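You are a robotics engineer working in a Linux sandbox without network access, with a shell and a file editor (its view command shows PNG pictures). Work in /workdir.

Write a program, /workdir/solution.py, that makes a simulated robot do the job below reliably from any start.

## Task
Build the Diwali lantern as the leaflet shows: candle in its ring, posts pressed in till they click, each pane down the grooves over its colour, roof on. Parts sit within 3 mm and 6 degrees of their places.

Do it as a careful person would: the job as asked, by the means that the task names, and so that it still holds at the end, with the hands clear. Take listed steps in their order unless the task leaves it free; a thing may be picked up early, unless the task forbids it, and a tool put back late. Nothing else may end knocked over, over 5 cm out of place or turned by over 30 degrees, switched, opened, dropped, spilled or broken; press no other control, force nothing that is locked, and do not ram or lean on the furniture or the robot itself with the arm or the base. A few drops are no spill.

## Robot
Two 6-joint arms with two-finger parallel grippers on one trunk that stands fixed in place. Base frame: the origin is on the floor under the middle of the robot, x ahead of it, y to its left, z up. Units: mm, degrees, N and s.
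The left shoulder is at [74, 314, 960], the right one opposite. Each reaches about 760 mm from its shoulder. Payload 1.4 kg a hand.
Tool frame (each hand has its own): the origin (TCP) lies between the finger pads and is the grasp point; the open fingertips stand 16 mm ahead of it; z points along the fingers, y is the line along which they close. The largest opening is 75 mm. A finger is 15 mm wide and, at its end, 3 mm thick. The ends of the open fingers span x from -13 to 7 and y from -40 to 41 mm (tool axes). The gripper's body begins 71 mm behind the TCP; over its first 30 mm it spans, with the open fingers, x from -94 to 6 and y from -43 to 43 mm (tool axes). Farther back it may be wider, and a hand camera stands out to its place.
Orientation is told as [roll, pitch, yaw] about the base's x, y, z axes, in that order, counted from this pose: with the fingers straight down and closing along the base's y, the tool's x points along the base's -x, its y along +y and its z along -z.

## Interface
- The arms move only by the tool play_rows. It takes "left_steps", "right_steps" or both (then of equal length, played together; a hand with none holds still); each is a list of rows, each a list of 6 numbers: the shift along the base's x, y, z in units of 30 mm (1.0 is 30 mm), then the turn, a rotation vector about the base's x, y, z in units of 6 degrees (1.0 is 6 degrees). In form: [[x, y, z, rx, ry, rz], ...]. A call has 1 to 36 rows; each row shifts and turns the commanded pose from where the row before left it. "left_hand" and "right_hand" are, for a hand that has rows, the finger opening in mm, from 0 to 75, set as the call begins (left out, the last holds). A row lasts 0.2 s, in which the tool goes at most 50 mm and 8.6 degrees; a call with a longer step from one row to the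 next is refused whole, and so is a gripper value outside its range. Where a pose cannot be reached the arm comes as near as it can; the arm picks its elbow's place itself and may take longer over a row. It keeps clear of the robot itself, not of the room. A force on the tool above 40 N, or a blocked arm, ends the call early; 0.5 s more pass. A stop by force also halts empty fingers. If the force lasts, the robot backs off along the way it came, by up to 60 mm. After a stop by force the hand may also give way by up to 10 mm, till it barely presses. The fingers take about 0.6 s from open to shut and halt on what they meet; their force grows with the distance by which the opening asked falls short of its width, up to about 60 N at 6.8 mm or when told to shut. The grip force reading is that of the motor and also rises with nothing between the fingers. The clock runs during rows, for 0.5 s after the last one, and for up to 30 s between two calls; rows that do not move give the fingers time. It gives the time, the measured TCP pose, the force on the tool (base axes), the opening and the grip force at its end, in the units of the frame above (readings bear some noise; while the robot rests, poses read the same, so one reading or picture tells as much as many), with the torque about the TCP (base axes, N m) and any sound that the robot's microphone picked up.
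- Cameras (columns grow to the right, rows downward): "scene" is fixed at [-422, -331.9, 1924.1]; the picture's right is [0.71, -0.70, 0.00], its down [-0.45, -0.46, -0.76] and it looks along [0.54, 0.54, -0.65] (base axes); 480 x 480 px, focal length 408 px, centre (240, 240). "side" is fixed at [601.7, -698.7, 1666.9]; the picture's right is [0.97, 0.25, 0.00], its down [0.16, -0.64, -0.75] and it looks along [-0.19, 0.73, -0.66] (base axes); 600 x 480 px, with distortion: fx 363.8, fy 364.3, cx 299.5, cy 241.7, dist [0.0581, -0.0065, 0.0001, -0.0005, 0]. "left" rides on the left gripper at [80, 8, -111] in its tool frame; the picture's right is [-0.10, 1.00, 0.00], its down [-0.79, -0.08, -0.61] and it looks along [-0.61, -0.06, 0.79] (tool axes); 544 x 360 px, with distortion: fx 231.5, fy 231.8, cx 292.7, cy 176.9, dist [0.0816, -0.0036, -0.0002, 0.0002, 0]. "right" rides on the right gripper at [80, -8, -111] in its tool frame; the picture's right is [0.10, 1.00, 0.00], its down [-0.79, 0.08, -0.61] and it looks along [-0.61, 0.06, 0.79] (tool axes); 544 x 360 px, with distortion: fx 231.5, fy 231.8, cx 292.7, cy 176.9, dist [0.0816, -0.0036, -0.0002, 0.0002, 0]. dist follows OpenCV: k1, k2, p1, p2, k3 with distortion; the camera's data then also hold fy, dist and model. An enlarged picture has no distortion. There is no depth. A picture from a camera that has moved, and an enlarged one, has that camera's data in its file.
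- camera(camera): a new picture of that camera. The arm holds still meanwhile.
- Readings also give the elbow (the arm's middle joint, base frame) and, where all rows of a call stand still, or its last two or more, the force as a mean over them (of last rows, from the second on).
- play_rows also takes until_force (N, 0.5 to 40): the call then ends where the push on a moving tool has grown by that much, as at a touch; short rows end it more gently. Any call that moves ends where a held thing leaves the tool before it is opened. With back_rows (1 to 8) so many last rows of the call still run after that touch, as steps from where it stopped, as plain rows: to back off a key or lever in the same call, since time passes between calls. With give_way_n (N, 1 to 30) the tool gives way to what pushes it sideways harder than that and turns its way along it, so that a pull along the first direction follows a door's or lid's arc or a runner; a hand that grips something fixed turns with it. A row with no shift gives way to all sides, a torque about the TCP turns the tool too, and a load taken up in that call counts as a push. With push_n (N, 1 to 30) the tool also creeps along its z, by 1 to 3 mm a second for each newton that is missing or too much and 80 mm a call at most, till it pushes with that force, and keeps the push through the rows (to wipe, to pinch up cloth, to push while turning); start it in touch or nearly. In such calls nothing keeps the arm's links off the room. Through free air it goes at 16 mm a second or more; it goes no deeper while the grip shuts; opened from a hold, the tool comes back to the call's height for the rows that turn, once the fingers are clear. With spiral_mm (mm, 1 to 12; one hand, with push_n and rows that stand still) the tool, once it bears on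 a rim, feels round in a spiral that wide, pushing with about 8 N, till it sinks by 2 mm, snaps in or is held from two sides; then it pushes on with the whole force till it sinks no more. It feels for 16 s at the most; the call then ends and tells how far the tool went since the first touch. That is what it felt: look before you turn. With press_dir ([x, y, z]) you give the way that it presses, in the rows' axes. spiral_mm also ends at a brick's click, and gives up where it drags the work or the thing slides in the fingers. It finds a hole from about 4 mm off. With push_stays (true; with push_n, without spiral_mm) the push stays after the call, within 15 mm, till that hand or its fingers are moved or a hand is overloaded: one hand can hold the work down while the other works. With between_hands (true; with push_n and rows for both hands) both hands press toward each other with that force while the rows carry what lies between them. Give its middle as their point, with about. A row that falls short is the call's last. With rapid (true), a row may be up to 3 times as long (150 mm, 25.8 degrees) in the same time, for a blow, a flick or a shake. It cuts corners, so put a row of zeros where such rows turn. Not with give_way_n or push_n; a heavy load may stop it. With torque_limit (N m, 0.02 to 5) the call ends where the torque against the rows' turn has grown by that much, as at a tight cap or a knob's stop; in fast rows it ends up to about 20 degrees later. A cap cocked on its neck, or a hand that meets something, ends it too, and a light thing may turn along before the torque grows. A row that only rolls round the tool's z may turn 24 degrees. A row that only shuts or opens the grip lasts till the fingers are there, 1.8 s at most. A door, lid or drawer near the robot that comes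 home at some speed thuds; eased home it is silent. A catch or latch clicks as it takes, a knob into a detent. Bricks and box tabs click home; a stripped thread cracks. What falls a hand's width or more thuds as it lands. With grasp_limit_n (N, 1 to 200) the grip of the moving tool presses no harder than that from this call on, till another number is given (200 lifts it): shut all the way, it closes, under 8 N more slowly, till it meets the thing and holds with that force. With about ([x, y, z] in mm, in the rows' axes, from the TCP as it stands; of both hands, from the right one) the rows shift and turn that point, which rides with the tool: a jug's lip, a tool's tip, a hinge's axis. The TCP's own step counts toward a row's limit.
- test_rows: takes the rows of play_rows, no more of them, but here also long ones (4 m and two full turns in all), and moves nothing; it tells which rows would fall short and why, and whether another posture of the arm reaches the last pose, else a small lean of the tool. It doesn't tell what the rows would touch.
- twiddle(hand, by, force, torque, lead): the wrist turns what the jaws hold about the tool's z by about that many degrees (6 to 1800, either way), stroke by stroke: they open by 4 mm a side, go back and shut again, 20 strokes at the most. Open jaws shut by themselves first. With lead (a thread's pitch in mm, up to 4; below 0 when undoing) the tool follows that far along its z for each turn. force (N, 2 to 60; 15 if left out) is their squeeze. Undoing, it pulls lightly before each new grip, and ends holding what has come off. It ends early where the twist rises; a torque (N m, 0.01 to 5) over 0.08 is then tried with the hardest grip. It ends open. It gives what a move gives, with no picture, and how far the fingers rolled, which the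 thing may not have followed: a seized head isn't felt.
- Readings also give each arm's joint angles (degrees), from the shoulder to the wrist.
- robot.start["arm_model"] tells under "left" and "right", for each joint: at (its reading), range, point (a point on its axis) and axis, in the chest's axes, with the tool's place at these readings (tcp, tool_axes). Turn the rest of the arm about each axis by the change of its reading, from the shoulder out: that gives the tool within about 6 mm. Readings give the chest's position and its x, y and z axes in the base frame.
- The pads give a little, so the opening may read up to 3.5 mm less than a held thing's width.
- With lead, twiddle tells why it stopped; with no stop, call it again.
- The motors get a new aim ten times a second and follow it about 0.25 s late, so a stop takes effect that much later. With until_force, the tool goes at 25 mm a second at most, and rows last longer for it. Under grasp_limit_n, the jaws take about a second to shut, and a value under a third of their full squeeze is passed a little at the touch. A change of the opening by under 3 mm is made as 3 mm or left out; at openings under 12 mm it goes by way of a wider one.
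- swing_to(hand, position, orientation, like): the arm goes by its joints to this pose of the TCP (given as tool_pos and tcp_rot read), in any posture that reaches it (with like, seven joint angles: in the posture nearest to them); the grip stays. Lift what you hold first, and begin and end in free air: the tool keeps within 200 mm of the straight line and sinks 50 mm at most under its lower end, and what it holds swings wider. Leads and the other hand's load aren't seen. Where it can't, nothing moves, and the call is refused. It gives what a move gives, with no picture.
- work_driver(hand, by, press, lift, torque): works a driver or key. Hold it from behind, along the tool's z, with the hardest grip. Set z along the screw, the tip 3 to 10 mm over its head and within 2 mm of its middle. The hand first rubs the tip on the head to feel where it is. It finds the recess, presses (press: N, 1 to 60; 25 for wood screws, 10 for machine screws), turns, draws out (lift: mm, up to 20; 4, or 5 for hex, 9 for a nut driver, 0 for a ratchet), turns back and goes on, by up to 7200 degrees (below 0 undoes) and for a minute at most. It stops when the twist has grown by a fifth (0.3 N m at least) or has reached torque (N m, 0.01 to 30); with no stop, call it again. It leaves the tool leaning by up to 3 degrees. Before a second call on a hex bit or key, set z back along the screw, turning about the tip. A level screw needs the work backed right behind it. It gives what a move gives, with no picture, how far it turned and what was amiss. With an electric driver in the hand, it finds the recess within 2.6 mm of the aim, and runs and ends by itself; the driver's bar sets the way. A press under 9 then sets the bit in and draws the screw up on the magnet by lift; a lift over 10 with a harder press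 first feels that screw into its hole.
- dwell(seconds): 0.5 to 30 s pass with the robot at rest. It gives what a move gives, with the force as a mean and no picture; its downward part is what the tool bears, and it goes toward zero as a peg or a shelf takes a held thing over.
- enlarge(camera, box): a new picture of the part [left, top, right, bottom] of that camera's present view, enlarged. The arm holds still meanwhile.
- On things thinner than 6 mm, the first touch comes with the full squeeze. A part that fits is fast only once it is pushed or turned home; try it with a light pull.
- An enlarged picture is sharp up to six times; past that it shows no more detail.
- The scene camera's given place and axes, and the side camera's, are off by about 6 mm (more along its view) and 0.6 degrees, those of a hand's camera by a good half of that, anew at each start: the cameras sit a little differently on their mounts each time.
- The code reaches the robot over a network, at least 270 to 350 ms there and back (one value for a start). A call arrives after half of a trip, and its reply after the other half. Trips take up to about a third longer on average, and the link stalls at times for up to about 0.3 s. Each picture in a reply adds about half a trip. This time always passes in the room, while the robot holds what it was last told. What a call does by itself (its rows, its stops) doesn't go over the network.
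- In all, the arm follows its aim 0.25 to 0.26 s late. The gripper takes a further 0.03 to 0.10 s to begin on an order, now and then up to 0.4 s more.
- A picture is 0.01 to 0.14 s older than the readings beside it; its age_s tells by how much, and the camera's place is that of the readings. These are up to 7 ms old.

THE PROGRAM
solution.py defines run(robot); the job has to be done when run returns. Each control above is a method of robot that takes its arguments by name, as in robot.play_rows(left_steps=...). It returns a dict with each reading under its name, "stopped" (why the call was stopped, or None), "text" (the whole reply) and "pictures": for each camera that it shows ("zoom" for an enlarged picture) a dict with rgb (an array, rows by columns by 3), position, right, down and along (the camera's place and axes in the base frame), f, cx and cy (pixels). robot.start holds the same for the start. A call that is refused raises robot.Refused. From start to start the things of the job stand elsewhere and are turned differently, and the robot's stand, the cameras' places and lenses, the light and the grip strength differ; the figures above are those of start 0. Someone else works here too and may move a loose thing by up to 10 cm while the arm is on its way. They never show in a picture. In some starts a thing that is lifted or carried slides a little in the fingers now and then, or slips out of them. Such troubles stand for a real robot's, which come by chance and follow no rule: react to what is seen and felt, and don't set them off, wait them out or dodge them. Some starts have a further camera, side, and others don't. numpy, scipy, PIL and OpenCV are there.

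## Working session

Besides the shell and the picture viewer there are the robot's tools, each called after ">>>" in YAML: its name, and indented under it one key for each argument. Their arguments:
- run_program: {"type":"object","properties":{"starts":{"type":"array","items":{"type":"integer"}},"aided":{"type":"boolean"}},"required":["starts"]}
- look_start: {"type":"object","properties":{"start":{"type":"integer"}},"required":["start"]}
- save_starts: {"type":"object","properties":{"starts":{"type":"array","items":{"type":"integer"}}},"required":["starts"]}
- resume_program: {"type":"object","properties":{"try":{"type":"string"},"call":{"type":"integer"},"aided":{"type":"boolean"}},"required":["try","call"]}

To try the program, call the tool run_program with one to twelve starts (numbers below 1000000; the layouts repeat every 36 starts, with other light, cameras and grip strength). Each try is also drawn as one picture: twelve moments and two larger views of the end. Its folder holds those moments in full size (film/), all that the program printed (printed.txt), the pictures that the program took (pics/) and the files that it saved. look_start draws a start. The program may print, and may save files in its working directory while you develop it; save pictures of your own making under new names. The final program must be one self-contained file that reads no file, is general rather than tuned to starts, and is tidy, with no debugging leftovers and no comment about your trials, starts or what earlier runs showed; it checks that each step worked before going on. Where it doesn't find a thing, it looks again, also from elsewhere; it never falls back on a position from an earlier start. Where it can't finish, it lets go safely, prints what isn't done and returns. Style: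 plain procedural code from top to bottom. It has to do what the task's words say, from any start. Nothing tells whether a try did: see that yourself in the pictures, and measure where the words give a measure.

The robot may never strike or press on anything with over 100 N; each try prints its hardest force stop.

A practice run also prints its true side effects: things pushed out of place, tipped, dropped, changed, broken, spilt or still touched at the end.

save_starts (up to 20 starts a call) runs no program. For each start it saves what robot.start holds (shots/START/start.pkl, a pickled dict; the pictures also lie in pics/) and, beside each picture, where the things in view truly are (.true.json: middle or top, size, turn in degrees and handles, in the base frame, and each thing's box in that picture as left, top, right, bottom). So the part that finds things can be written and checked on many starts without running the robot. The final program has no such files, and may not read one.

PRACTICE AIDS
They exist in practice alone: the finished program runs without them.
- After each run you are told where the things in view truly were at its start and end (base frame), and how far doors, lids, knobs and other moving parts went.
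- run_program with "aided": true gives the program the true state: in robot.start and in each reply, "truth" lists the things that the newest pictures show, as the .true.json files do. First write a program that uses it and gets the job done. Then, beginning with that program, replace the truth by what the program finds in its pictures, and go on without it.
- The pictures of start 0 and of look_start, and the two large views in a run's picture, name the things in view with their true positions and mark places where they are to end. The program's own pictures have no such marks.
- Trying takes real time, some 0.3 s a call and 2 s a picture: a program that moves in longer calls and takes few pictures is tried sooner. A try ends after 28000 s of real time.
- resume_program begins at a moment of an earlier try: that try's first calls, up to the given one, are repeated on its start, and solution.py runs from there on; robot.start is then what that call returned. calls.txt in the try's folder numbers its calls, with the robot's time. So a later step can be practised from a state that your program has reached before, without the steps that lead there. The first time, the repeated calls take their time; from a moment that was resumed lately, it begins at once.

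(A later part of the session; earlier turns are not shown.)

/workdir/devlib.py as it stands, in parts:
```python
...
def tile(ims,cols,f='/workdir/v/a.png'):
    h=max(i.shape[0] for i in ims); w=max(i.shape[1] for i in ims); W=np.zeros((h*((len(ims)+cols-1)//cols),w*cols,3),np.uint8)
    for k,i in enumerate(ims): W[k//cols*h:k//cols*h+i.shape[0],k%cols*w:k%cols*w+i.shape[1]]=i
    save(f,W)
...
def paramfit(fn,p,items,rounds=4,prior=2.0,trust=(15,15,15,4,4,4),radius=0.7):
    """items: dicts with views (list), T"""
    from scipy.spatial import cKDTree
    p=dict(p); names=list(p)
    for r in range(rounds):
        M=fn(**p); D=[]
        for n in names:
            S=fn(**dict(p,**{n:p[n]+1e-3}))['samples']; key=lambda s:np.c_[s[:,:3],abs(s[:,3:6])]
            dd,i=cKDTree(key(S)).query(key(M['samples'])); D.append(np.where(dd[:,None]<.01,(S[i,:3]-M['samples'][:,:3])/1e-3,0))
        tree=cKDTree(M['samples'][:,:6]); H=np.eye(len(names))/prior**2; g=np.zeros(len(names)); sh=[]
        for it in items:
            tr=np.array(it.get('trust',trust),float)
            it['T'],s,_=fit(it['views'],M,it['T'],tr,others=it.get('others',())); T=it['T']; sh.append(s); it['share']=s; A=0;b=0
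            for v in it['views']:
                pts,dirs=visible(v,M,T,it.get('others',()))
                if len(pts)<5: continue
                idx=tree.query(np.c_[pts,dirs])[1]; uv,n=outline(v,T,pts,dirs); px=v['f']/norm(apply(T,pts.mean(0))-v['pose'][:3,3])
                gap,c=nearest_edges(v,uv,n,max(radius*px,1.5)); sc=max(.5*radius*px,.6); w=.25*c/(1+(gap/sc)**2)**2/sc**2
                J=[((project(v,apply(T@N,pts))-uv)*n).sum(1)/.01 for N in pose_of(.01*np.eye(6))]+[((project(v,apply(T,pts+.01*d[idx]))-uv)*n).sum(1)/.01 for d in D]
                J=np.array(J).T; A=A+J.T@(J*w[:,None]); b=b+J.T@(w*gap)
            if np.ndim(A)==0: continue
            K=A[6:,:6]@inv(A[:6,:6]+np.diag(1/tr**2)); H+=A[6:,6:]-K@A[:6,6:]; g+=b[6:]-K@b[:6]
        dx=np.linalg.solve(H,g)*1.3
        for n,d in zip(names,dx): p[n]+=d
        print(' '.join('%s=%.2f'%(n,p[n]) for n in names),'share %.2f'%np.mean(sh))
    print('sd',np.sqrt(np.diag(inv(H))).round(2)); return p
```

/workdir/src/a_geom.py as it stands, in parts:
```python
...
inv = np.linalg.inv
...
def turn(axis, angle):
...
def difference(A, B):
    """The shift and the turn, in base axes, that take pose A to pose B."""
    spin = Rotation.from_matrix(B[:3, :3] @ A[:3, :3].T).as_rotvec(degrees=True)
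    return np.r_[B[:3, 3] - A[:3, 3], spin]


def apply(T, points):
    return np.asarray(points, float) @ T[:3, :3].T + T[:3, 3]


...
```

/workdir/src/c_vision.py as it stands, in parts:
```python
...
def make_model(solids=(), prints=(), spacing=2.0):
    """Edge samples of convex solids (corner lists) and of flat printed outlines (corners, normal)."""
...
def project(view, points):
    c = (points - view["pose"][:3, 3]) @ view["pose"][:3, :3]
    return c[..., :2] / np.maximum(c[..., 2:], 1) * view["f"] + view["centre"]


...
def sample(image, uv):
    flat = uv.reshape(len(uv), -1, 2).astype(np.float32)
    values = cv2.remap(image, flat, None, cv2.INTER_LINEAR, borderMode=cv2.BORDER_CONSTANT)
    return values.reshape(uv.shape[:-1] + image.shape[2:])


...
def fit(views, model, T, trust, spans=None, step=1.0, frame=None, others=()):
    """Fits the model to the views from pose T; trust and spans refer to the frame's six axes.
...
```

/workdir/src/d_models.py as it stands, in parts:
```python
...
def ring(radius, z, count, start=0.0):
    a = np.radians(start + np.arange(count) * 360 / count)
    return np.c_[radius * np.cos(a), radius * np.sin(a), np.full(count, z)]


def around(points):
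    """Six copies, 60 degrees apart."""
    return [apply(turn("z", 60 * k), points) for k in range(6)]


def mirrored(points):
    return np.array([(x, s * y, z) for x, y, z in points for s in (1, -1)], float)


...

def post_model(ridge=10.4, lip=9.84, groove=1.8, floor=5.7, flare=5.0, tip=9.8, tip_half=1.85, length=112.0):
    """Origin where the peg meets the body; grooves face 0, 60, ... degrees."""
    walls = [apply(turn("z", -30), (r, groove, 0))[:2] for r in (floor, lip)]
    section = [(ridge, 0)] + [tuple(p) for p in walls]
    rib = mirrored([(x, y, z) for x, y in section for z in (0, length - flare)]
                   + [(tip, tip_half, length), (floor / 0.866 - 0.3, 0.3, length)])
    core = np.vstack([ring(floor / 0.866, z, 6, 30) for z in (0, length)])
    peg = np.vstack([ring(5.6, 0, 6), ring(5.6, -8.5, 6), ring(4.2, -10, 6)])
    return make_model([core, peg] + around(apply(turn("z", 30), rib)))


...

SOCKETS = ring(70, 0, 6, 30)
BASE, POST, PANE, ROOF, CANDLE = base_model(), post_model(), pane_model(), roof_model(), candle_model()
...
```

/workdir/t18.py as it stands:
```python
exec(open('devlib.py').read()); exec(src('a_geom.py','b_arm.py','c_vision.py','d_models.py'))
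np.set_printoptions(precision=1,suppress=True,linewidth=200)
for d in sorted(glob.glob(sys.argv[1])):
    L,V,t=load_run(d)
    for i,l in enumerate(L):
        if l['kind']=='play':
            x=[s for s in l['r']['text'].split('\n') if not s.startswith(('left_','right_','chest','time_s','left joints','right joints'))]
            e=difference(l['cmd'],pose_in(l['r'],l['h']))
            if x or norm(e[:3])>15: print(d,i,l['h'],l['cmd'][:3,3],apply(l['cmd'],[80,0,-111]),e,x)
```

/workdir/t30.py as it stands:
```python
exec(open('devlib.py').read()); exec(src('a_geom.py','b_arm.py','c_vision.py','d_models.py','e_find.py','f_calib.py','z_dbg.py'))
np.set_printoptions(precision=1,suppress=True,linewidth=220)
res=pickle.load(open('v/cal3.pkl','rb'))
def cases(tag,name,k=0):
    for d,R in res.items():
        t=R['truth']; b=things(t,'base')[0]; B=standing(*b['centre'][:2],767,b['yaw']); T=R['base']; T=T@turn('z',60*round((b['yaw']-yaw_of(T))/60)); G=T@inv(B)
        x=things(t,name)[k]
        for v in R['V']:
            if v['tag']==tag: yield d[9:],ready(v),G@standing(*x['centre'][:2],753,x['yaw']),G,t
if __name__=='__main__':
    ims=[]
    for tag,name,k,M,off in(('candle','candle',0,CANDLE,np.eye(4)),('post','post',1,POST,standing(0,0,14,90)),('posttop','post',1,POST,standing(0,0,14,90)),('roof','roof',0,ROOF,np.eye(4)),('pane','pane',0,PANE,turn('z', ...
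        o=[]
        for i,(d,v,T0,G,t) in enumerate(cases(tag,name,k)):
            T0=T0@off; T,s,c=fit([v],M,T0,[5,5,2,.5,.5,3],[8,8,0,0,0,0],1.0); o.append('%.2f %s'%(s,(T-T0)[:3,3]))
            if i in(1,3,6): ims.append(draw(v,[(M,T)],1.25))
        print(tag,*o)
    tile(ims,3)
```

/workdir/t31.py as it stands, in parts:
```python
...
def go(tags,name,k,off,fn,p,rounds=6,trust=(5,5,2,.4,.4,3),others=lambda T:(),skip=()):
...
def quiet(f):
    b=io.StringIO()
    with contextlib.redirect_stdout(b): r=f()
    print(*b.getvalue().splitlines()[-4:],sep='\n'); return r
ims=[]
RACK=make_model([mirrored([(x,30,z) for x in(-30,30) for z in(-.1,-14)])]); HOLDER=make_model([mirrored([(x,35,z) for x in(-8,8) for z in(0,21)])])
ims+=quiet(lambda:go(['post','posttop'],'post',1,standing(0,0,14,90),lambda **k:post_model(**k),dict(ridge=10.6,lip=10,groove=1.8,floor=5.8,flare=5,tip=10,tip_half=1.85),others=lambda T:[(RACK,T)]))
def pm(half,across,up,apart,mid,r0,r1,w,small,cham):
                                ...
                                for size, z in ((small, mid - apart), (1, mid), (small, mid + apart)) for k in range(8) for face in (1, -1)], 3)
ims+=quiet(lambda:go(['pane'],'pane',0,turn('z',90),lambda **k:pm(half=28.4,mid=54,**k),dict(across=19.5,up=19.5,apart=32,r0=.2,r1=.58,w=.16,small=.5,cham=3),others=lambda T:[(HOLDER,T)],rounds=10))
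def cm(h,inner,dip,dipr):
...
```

View /workdir/v/a.png

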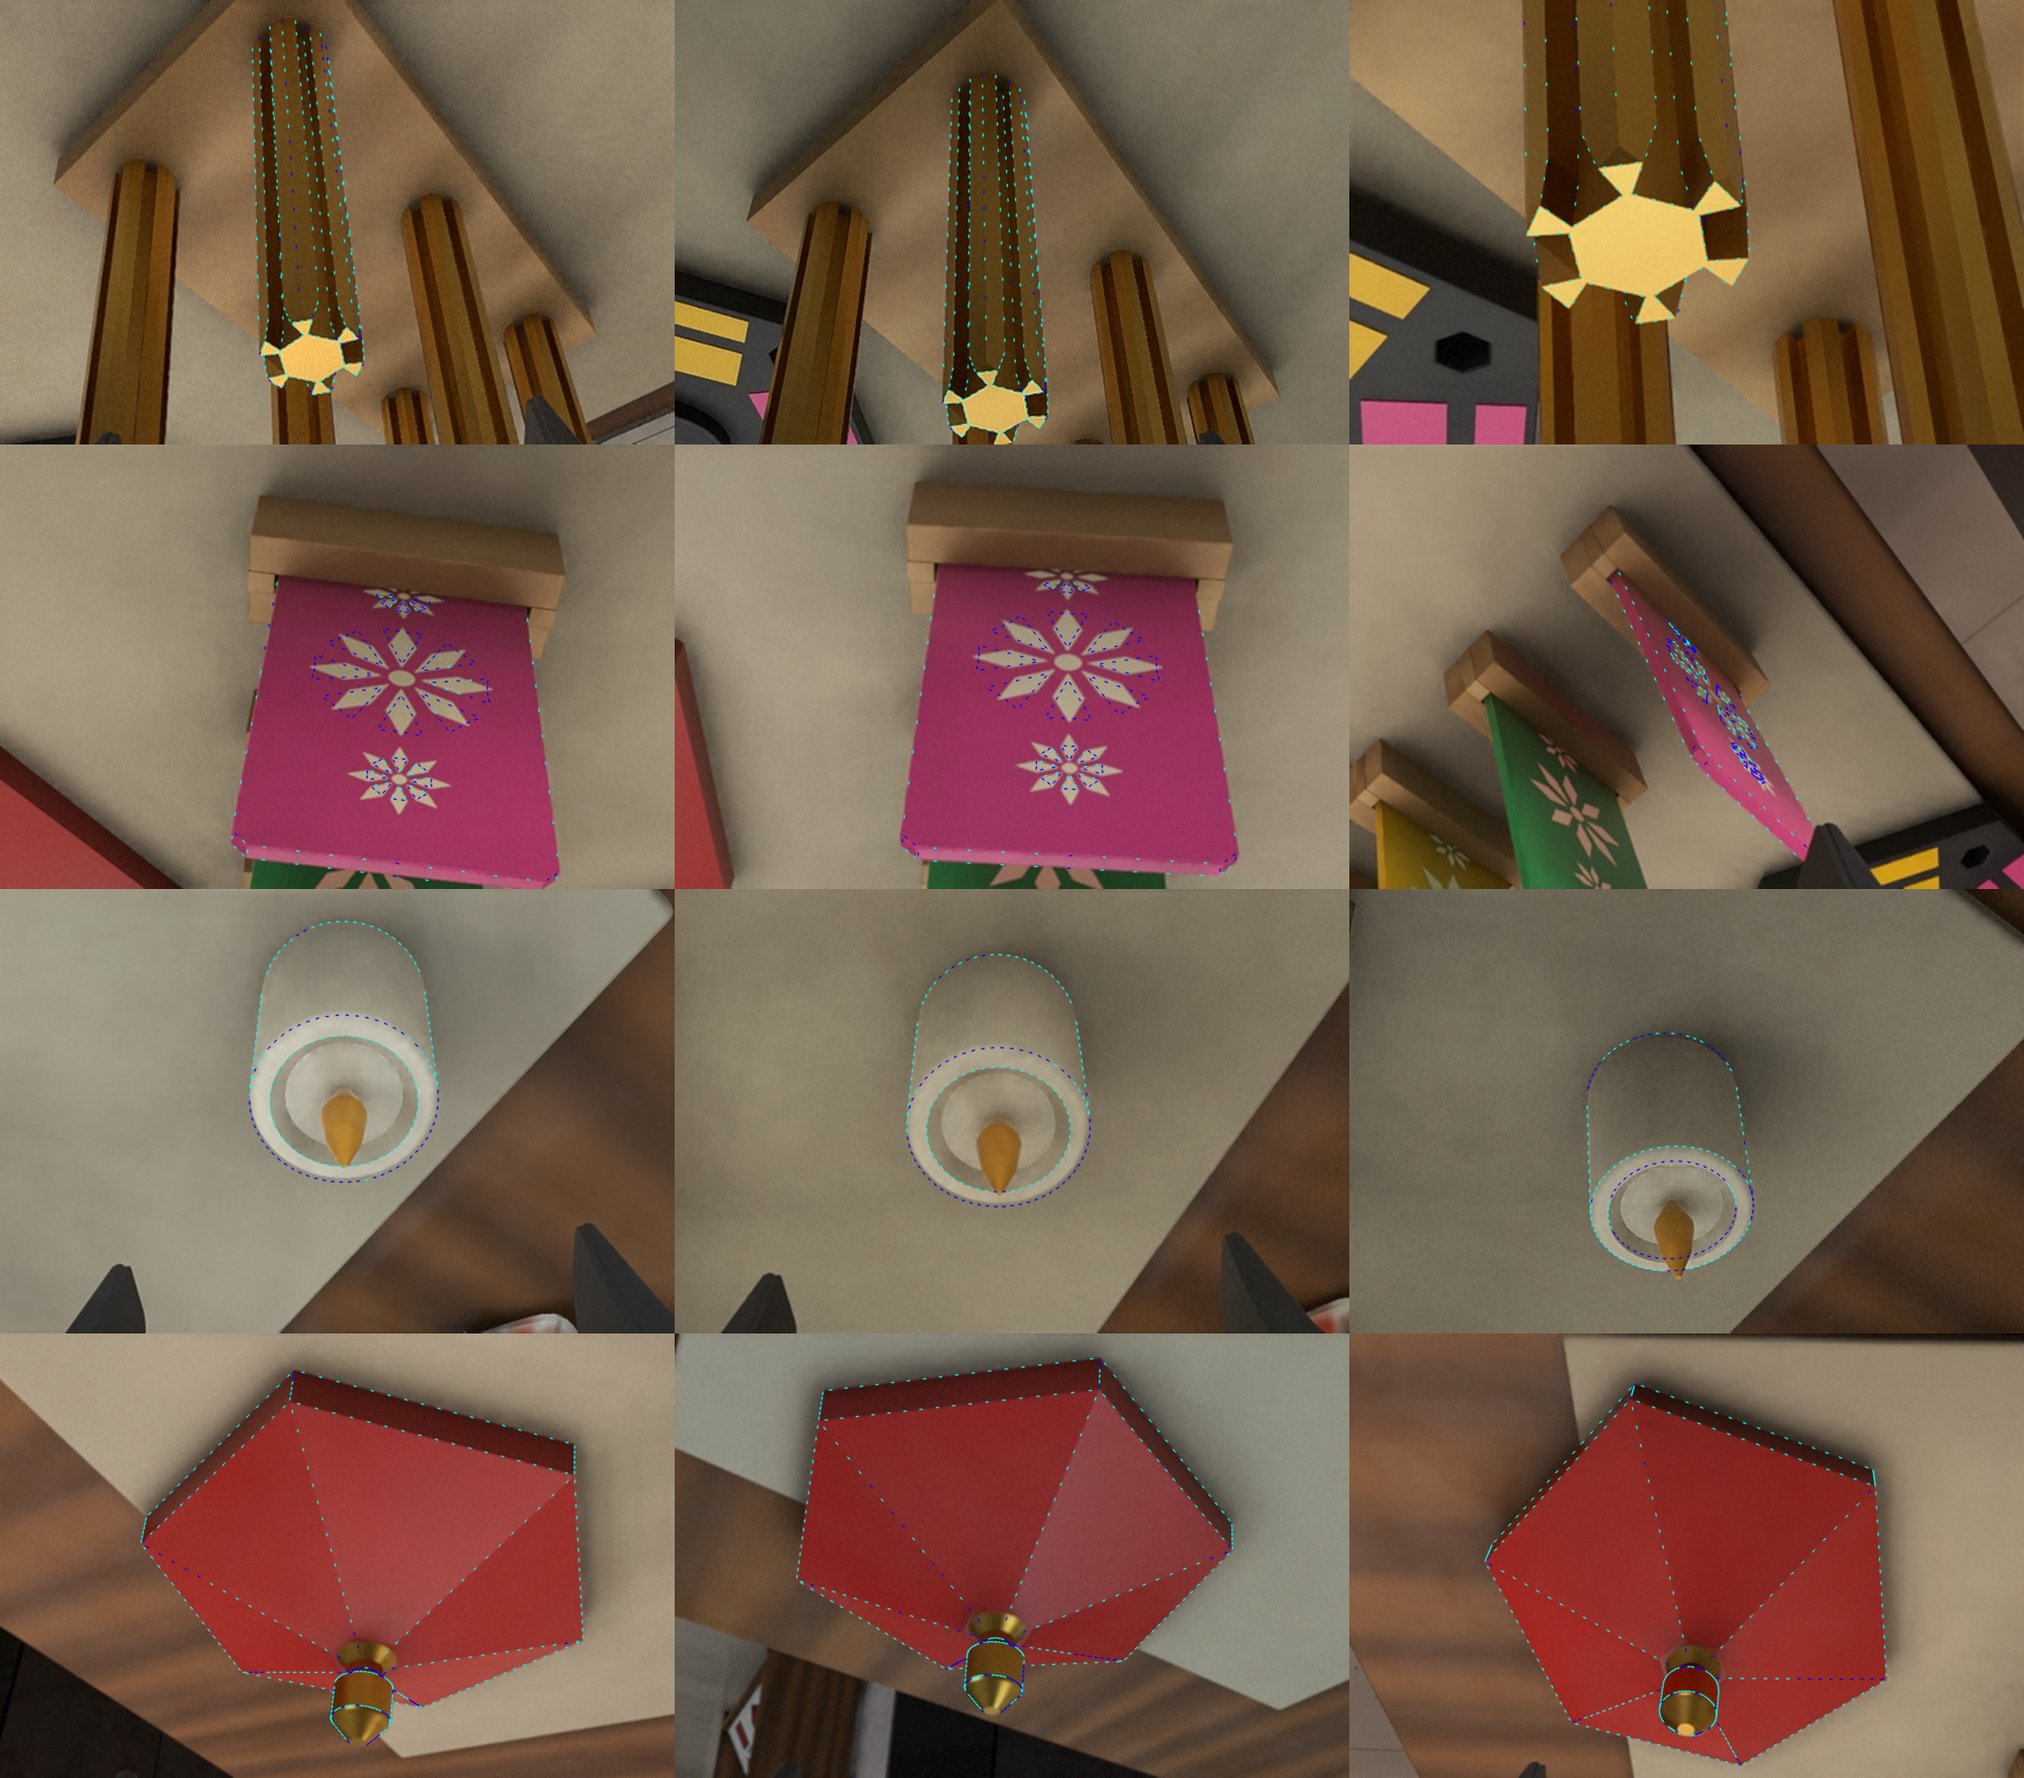

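```bash
cd /workdir && cat > t32.py <<'E'
exec(open('t30.py').read().split("if __name__")[0])
HOLDER=make_model([mirrored([(x,35,z) for x in(-8,8) for z in(0,21)])])
sheet = mirrored([(x, y, z) for x in (-1.5, 1.5) for y, z in ((25.4, 0), (28.4, 3), (28.4, 105), (25.4, 108))]); M=make_model([sheet])
S=8; y,z=np.meshgrid(np.arange(-32,32,1/S),np.arange(112,0,-1/S)); P=np.dstack([0*y-1.5,y,z]); ims=[]
for d,v,T0,G,t in cases('pane','pane',0):
    T0=T0@turn('z',90); T,s,c=fit([v],M,T0,[5,5,1.5,.3,.3,.3],[8,8,0,0,0,0],1.0,others=[(HOLDER,T0)]); print(d,s,difference(T0,T),apply(inv(T),v['pose'][:3,3]))
    if len(ims)<4 and abs(apply(inv(T),v['pose'][:3,3])[0])>120:
        im=sample(v['rgb'],project(v,apply(T,P)))
        for k in range(0,112,10): im[int((112-k)*S)-1,::4]=(0,255,255)
        for k in range(-30,31,10): im[::4,int((k+32)*S)]=(0,255,255)
        ims.append(im)
tile(ims,4)
E
python3 t32.py
```

```text
start0 0.6285714285714286 [-2.4 -1.1  0.1 -0.2 -0.   0. ] [-113.1   -8.5  215. ]
start11 0.8840579710144928 [-1.5  0.2 -1.2 -0.1 -0.1 -0.1] [-106.9  -14.2  224. ]
start15 0.868421052631579 [ 2.8 -2.6 -1.2 -0.2 -0.1  0.1] [-118.    -7.   217.6]
start25 0.8108108108108109 [-1.   0.3 -2.6 -0.2 -0.1  0. ] [-106.6  -12.3  219.4]
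start27 0.5465116279069767 [-0.5  1.   0.2 -0.   0.   0.1] [-110.6 -140.2  259.8]
start29 0.9166666666666666 [-0.2 -2.3 -0.9 -0.  -0.1 -0.2] [ -38.5 -149.   268.6]
start3 0.8947368421052632 [-0.8 -0.5 -2.   0.3 -0.1 -0.1] [-117.7   -7.4  224.1]
start7 0.88 [-0.6 -0.9 -2.  -0.2 -0.1 -0.1] [-120.1   -8.4  226.8]
```

View /workdir/v/a.png

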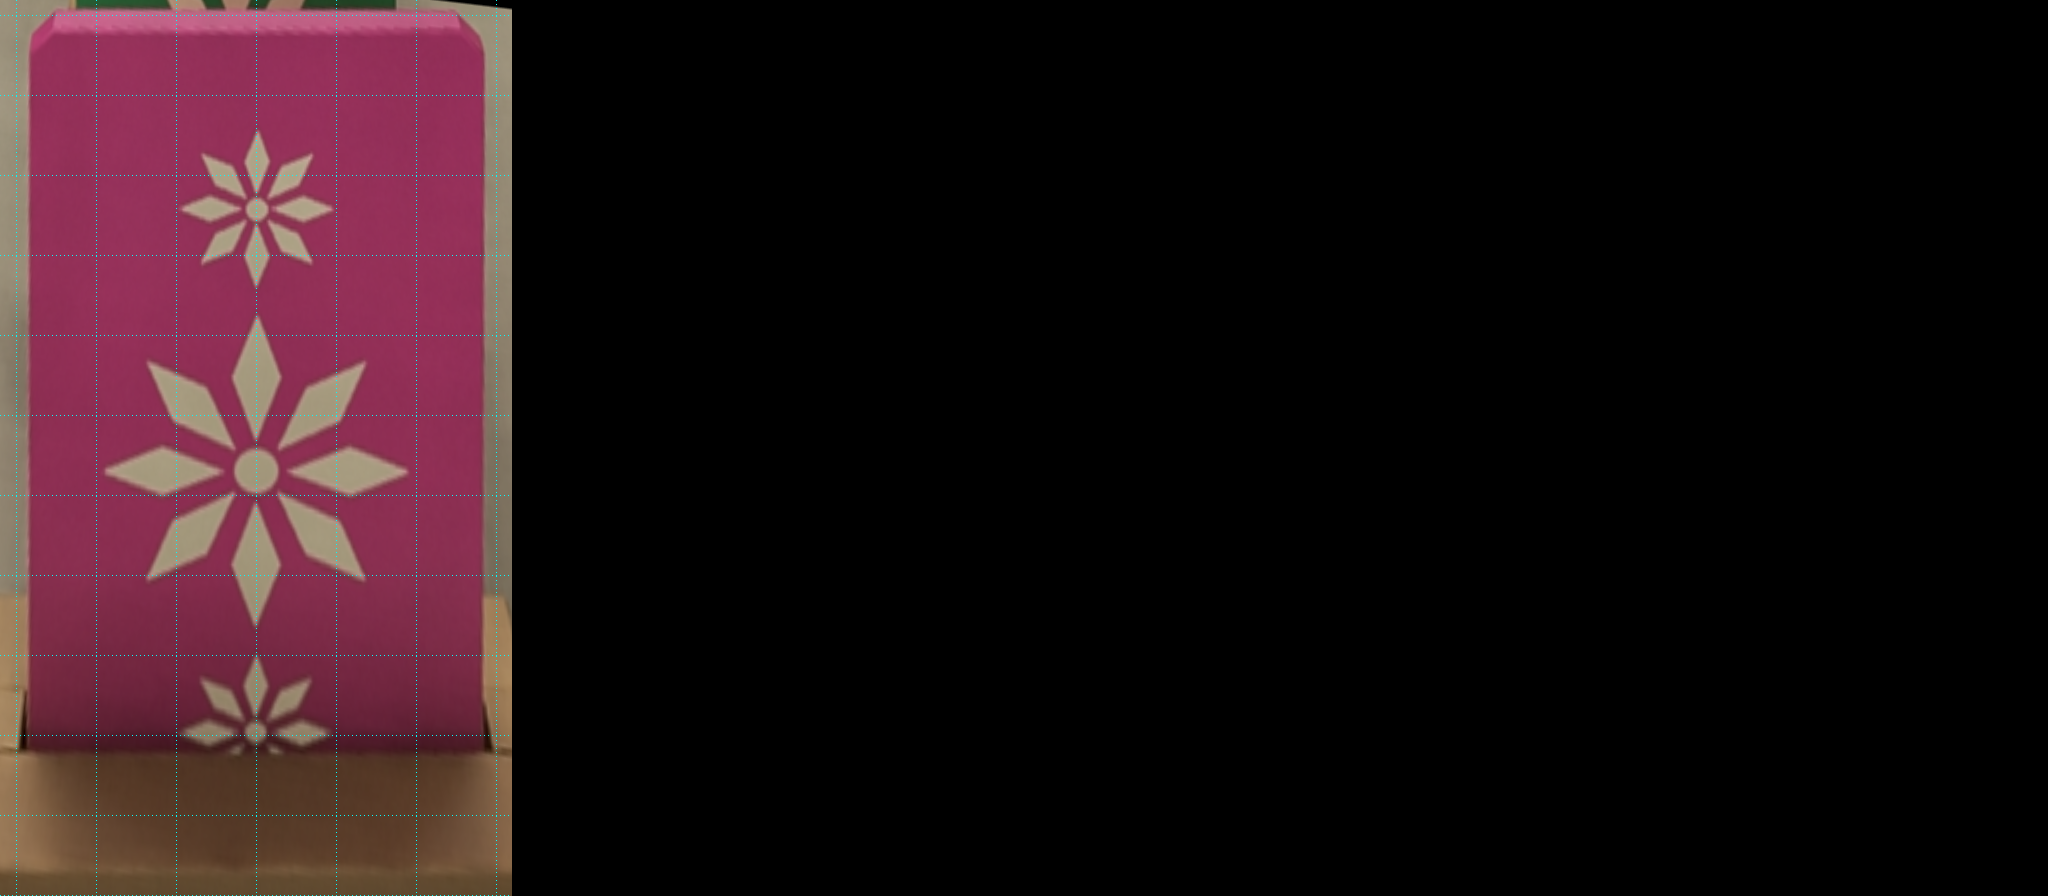

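```bash
cd /workdir && sed -i 's/dd\[:,None\]<.01/dd[:,None]<.06/' devlib.py && python3 - <<'E'
s=open('t31.py').read()
head=s[:s.index("ims+=quiet(lambda:go(['post'")]
pm=s[s.index('def pm'):s.index("ims+=quiet(lambda:go(['pane']")]
exec(head+pm+'''
ims+=quiet(lambda:go(['pane'],'pane',0,turn('z',90),lambda **k:pm(mid=54,r0=.21,r1=.61,w=.16,small=.5,cham=3,**k),dict(half=28.3,across=19,up=19.4,apart=32.6),others=lambda T:[(HOLDER,T)],rounds=8))
ims+=quiet(lambda:go(['pane'],'pane',0,turn('z',90),lambda **k:pm(mid=54,cham=3,**k),dict(half=28.3,across=19,up=19.4,apart=32.6,r0=.21,r1=.61,w=.16,small=.5),others=lambda T:[(HOLDER,T)],rounds=8))
def cm(h,top,inner,f0,f1):
    return make_model([np.vstack([ring(19, 0, 32), ring(19, h-1, 32),ring(top,h,32)]),np.vstack([ring(2.5,44,24),ring(f0,f1,24),ring(.8,62,24)])],[(ring(inner,h,24),(0,0,1))])
ims+=quiet(lambda:go(['candle'],'candle',0,np.eye(4),cm,dict(h=42,top=18,inner=15,f0=4.3,f1=50),rounds=8))
tile(ims[3:],3)
''')
E
```

```text
half=27.84 across=19.42 up=19.52 apart=32.28 share 0.85
half=27.82 across=19.41 up=19.53 apart=32.29 share 0.85
sd [0.1 0.1 0.1 0.1]
offset [-2.4 -0.7 -0.3 -0.1 -0.   0.2] [1.7 2.1 1.3 0.3 0.3 0.3]
half=27.85 across=19.90 up=19.95 apart=32.27 r0=0.14 r1=0.58 w=0.16 small=0.52 share 0.83
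half=27.83 across=19.90 up=19.96 apart=32.28 r0=0.14 r1=0.58 w=0.16 small=0.52 share 0.83
sd [0.1 0.2 0.2 0.1 0.  0.  0.  0. ]
offset [-2.4 -0.7 -0.3 -0.1  0.   0.2] [1.7 2.2 1.5 0.3 0.3 0.3]
h=41.66 top=18.39 inner=15.12 f0=4.10 f1=50.41 share 0.72
h=41.65 top=18.37 inner=15.12 f0=4.17 f1=50.14 share 0.72
sd [0.1 0.  0.  0.3 1.1]
offset [ 0.1  4.  -1.6  0.4  0.5 -0.7] [1.7 1.4 1.5 0.3 0.5 2.2]
```

View /workdir/v/a.png

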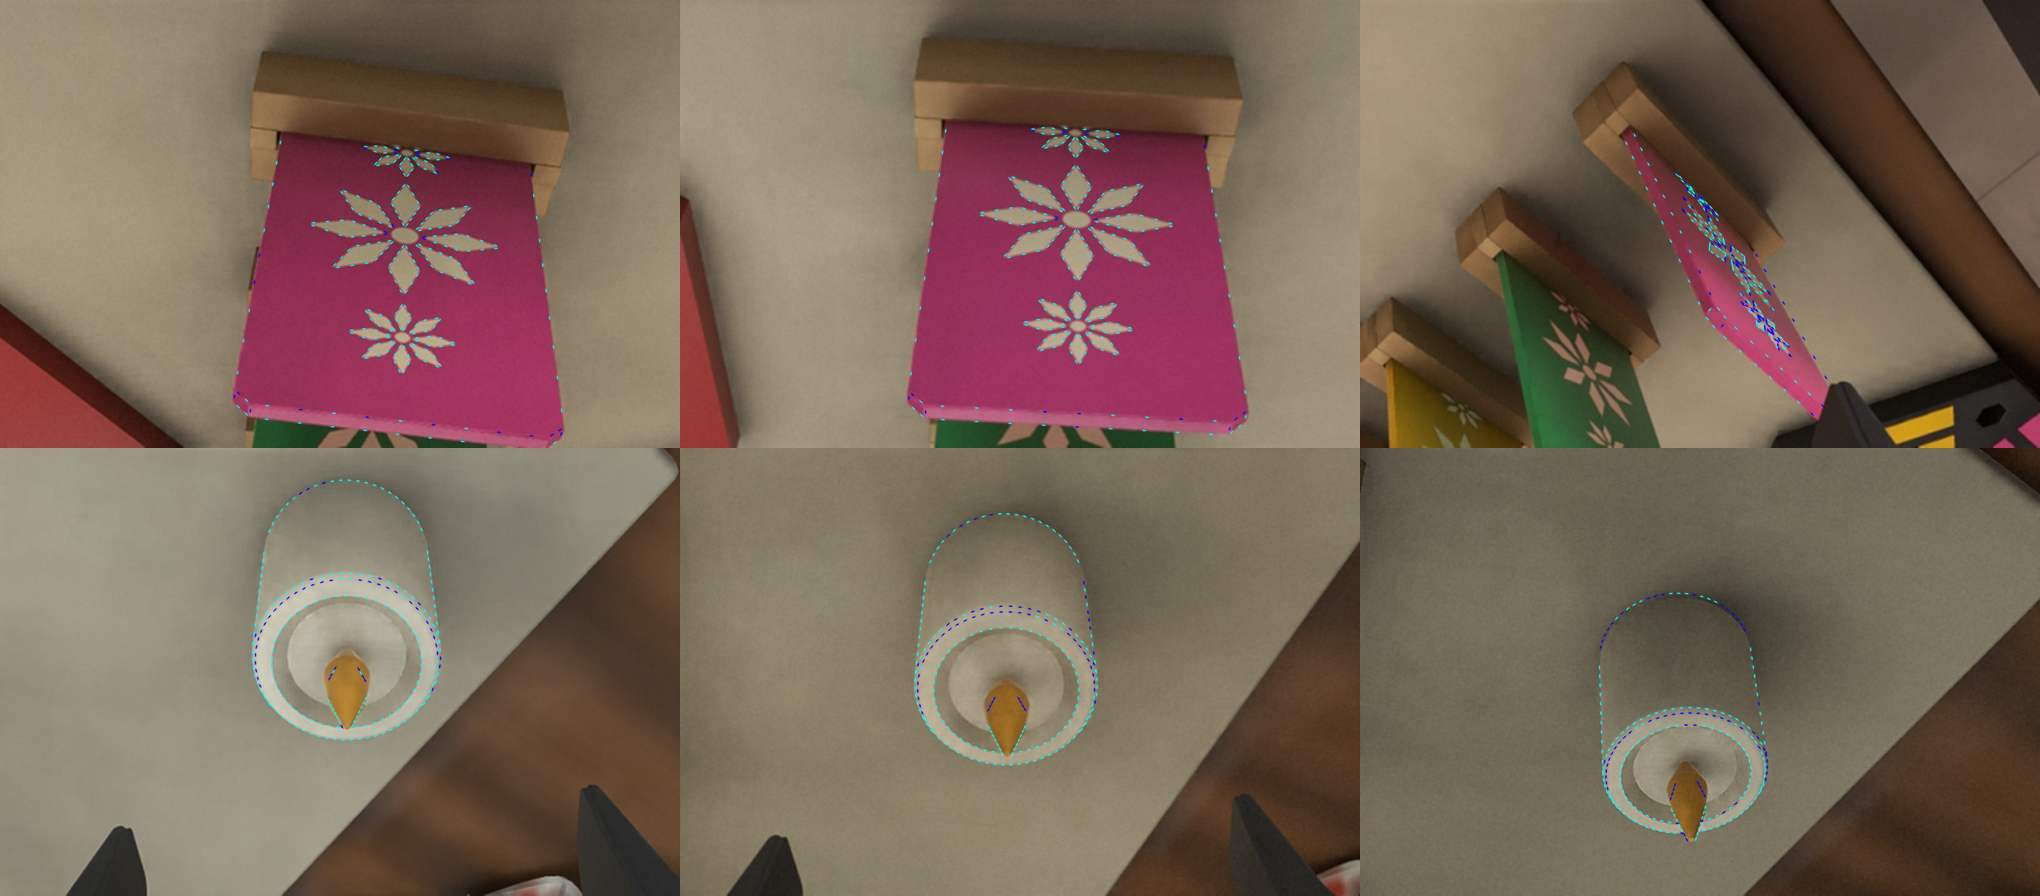

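```bash
cd /workdir && python3 - <<'E'
s=open('src/d_models.py').read()
i=s.index('def post_model'); j=s.index('SOCKETS = ')
s=s[:i]+'''def post_model():
    """Origin where the peg meets the body; grooves face 0, 60, ... degrees."""
    section = [(10.57, 0)] + [apply(turn("z", -30), (r, 1.89, 0))[:2] for r in (5.88, 10.03)]
    rib = mirrored([(x, y, z) for x, y in section for z in (0, 106.8)] + [(10, 2.04, 112), (6.5, 0.3, 112)])
    core = np.vstack([ring(6.79, z, 6, 30) for z in (0, 112)])
    peg = np.vstack([ring(5.7, 0, 6), ring(5.7, -8.5, 6), ring(4.3, -10, 6)])
    return make_model([core, peg] + around(apply(turn("z", 30), rib)))


def pane_model(half=28.35, across=20.25, up=20.3, apart=32.85, middle=53.1):
    """Origin in the middle of the lower edge; the faces look along x."""
    sheet = mirrored([(x, y, z) for x in (-1.5, 1.5) for y, z in ((half - 3, 0), (half, 3), (half, 105), (half - 3, 108))])
    petal = np.array([(0, 0.14, 0), (0, 0.58, 0.16), (0, 1, 0), (0, 0.58, -0.16)])
    return make_model([sheet], [(apply(turn("x", 45 * k), petal) * (0, size * across, size * up) + (1.5 * face, 0, z), (face, 0, 0))
                                for size, z in ((0.52, middle - apart), (1, middle), (0.52, middle + apart)) for k in range(8) for face in (1, -1)], 4)


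def roof_model():
    """Origin in the middle of the lower rim; sides face as the base's do."""
    cover = np.vstack([ring(86.6, 0, 6, 30), ring(86.6, 11.6, 6, 30), ring(8, 42.3, 6, 30)])
    knob = np.vstack([ring(10.74, 51.6, 24), ring(10.74, 65, 24), ring(3.3, 74, 24)])
    return make_model([cover, knob])


def candle_model():
    """Origin in the middle of the foot."""
    flame = np.vstack([ring(2.5, 44, 24), ring(4.2, 50, 24), ring(0.8, 62, 24)])
    return make_model([np.vstack([ring(19, 0, 32), ring(18.8, 41.2, 32)]), flame], [(ring(15.1, 41.6, 24), (0, 0, 1))])


'''+s[j:]
open('src/d_models.py','w').write(s)
E
ls runs/007_start6/pics/*.png | xargs -n1 basename | tr '\n' ' '; python3 - <<'E'
import cv2,glob,numpy as np
fs=[f for f in sorted(glob.glob('/workdir/runs/007_start6/pics/*.png')) if 28<=int(f.split('/')[-1][:3])<=56]
ims=[cv2.resize(cv2.imread(f),(544,360)) for f in fs][:12]
while len(ims)%3: ims.append(ims[0]*0)
cv2.imwrite('/workdir/v/a.png',np.vstack([np.hstack(ims[k:k+3]) for k in range(0,len(ims),3)]))
E
```

```text
000_left.png 000_right.png 000_scene.png 000_side.png 005_zoom.png 006_zoom.png 007_zoom.png 012_right.png 014_right.png 017_right.png 018_zoom.png 019_zoom.png 024_right.png 030_zoom.png 036_right.png 039_right.png 042_right.png 045_left.png 046_zoom.png 047_zoom.png 049_zoom.png 051_zoom.png 054_zoom.png 055_zoom.png 067_zoom.png 068_zoom.png 069_zoom.png 074_left.png 076_left.png 079_left.png 081_zoom.png 082_zoom.png 086_right.png 087_zoom.png 088_zoom.png 
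```

View /workdir/v/a.png

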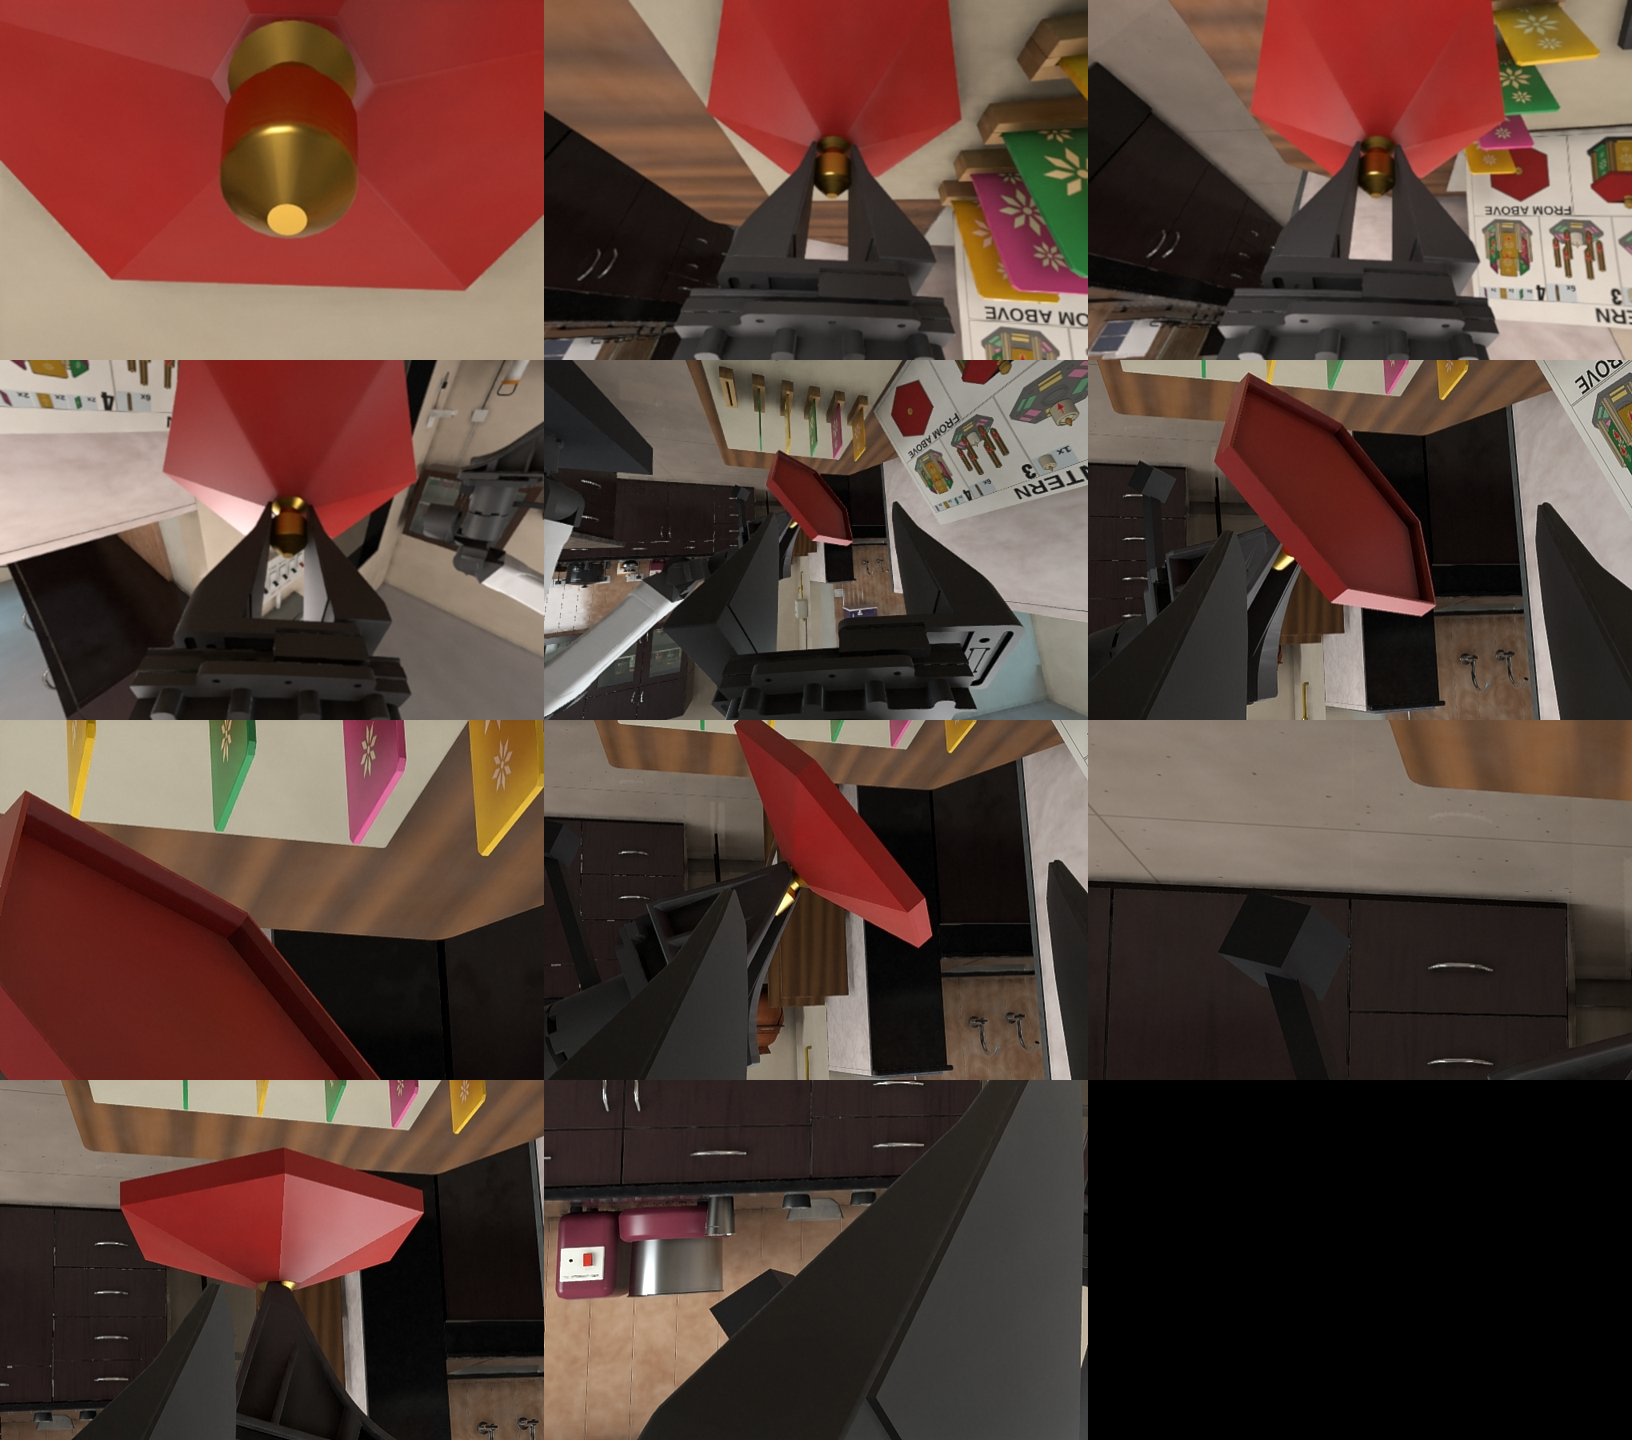

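```bash
cd /workdir && cat > t33.py <<'E'
exec(open('t30.py').read().split("if __name__")[0])
R=res['runs/011_start27']; v=[v for v in R['V'] if v['tag']=='survey' and v['h']=='right'][1]
def ray(u,w): return v['pose'][:3,3],v['pose'][:3,:3]@np.r_[(np.array([u,w])-v['centre'])/v['f'],1]
for uv in((239,153),(463,157)):
    c,d=ray(*uv); p=c+d*(748-c[2])/d[2]; print(p)
c,d=ray(487,348); print(c+d*(p[1]-c[1])/d[1])
E
python3 t33.py; cat runs/012_start27/printed.txt | cut -c1-220 | head -30; python3 t18.py 'runs/011*' 2>/dev/null | cut -c1-400 | head -20
```

```text
[ 558.5 -293.6  748. ]
[510.5 125.7 748. ]
[ 681.7  125.7 1012. ]
every row is in reach
0 0 785     -  162b  168b  180b  192b  180b  168b  168b  162b  168b
0 0 816     -  168b  168b  180b  222b  210b  168b  168b  162b  366j
0 0 850     -     -  168b  186b  222b  210b  168b  168b  168b  366j
0 0 900     -     -     -  162b  204b  186b     -     -     -  366j
0 0 990  366j     -     -     -     -     -     -     -  366j  366j
15 0 785     -  180b  198b  228b  228b  228b  216b  186b  186b  186b
15 0 816     -  174b  174b  198b  234b  216b  174b  174b  174b  174b
15 0 850     -     -  168b  216b  252b  240b  168b  168b  168b  168b
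15 0 900     -     -     -  192b  240b  228b     -     -     -     -
15 0 990     -     -     -     -     -     -     -     -     -  366j
30 0 785     -  198b  306b  306b  306b  306b  306b  306b  306b  306b
30 0 816     -  192b  228b  246b  246b  246b  240b  192b  192b  192b
30 0 850     -     -  168b  222b  258b  246b  168b  168b  168b  168b
30 0 900     -     -     -  240b  276b  264b     -     -     -     -
30 0 990     -     -     -     -  156b     -     -     -     -     -
15 45 785     -  198b  216b  216b  216b  216b  216b  216b  216b  216b
15 45 816     -  186b  210b  210b  210b  210b  210b  210b  210b  210b
15 45 850     -     -  192b  192b  192b  192b  210b  192b  192b  198b
15 45 900     -     -     -  180b  174b  180b  204b     -     -     -
15 45 990     -     -     -     -     -     -     -     -     -  366j
15 -45 785     -  174b  216b  216b  216b  216b  216b  216b  216b  216b
15 -45 816     -     -  210b  210b  210b  210b  210b  210b  210b  210b
15 -45 850     -     -  222b  216b  192b  192b  192b  192b  192b  198b
15 -45 900     -     -  210b  204b  174b  180b     -     -     -  366j
15 -45 990     -     -     -     -     -     -     -     -  366j  366j
runs/011_start15 12 left [ 333.2 -111.4  943.1] [ 203.9 -103.8  987.1] [ 2.4 12.9  9.   1.1 -0.   1.2] []
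runs/011_start27 69 right [ 233.7 -348.2  916.8] [ 216.8 -220.   961.4] [-39.7 -65.8  24.   12.5   6.1  36. ] ["right hand out of reach, approached as far as the arm can: row 2 (row 2: the arm would meet the robot's body; short by 11.0 mm and 5.0 degrees)"]
runs/011_start27 72 right [ 246.5 -284.9  894.8] [ 134.3 -286.1  973.1] [-38.3 -67.1  26.2   5.3  12.2  35.5] []
runs/011_start27 75 right [ 262.  -402.2  999.2] [ 182.1 -401.1 1110.3] [-82.7   1.7 -41.6  19.8   3.9  60.8] ['right hand out of reach, approached as far as the arm can: row 5 (row 5: joint 4 at its end (1 is at the shoulder); short by 8.0 mm and 3.0 degrees)']
runs/011_start29 27 left [210.4 314.5 919.2] [108.7 263.4 995.1] [-1.  -0.5 17.8 -0.2  0.3 -0.3] ["left hand out of reach, approached as far as the arm can: row 21 (row 21: the arm would meet the robot's body; short by 15.0 mm and 0.0 degrees)"]
runs/011_start29 30 left [264.7 340.7 849.9] [177.7 298.1 946.5] [-0.   1.3 19.2  0.3 -0.3  0.1] []
runs/011_start29 34 left [299.5 257.8 908.3] [202.9 315.3 986.3] [-1.2  0.2 19.3  0.3 -0.2  0.4] []
runs/011_start29 66 right [ 228.7 -321.4  943.6] [ 115.8 -308.2 1019.7] [ 0.8 13.6  1.9  0.1  0.9  1.1] ["right hand out of reach, approached as far as the arm can: row 11 (row 11: the arm would meet the robot's body; short by 12.0 mm and 1.0 degrees)"]
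runs/011_start29 69 right [ 222.  -237.6  916.9] [ 133.7 -143.   961.4] [  7.  -67.8  28.4   7.7  13.4  40.6] ["right hand out of reach, approached as far as the arm can: row 1 (row 1: the arm would meet the robot's body; short by 20.0 mm and 4.0 degrees)"]
runs/011_start29 72 right [ 244.8 -136.8  894.4] [ 132.1 -135.8  971.9] [ 10.4 -67.7  32.    6.5  14.2  40.4] []
runs/011_start29 75 right [ 262.  -402.6  999.2] [ 182.1 -402.2 1110.3] [ -2.2 143.  -30.6  22.8   8.7  70. ] ['right hand out of reach, approached as far as the arm can: row 6 (row 6: joint 4 at its end (1 is at the shoulder); short by 4.0 mm and 2.0 degrees)']
```

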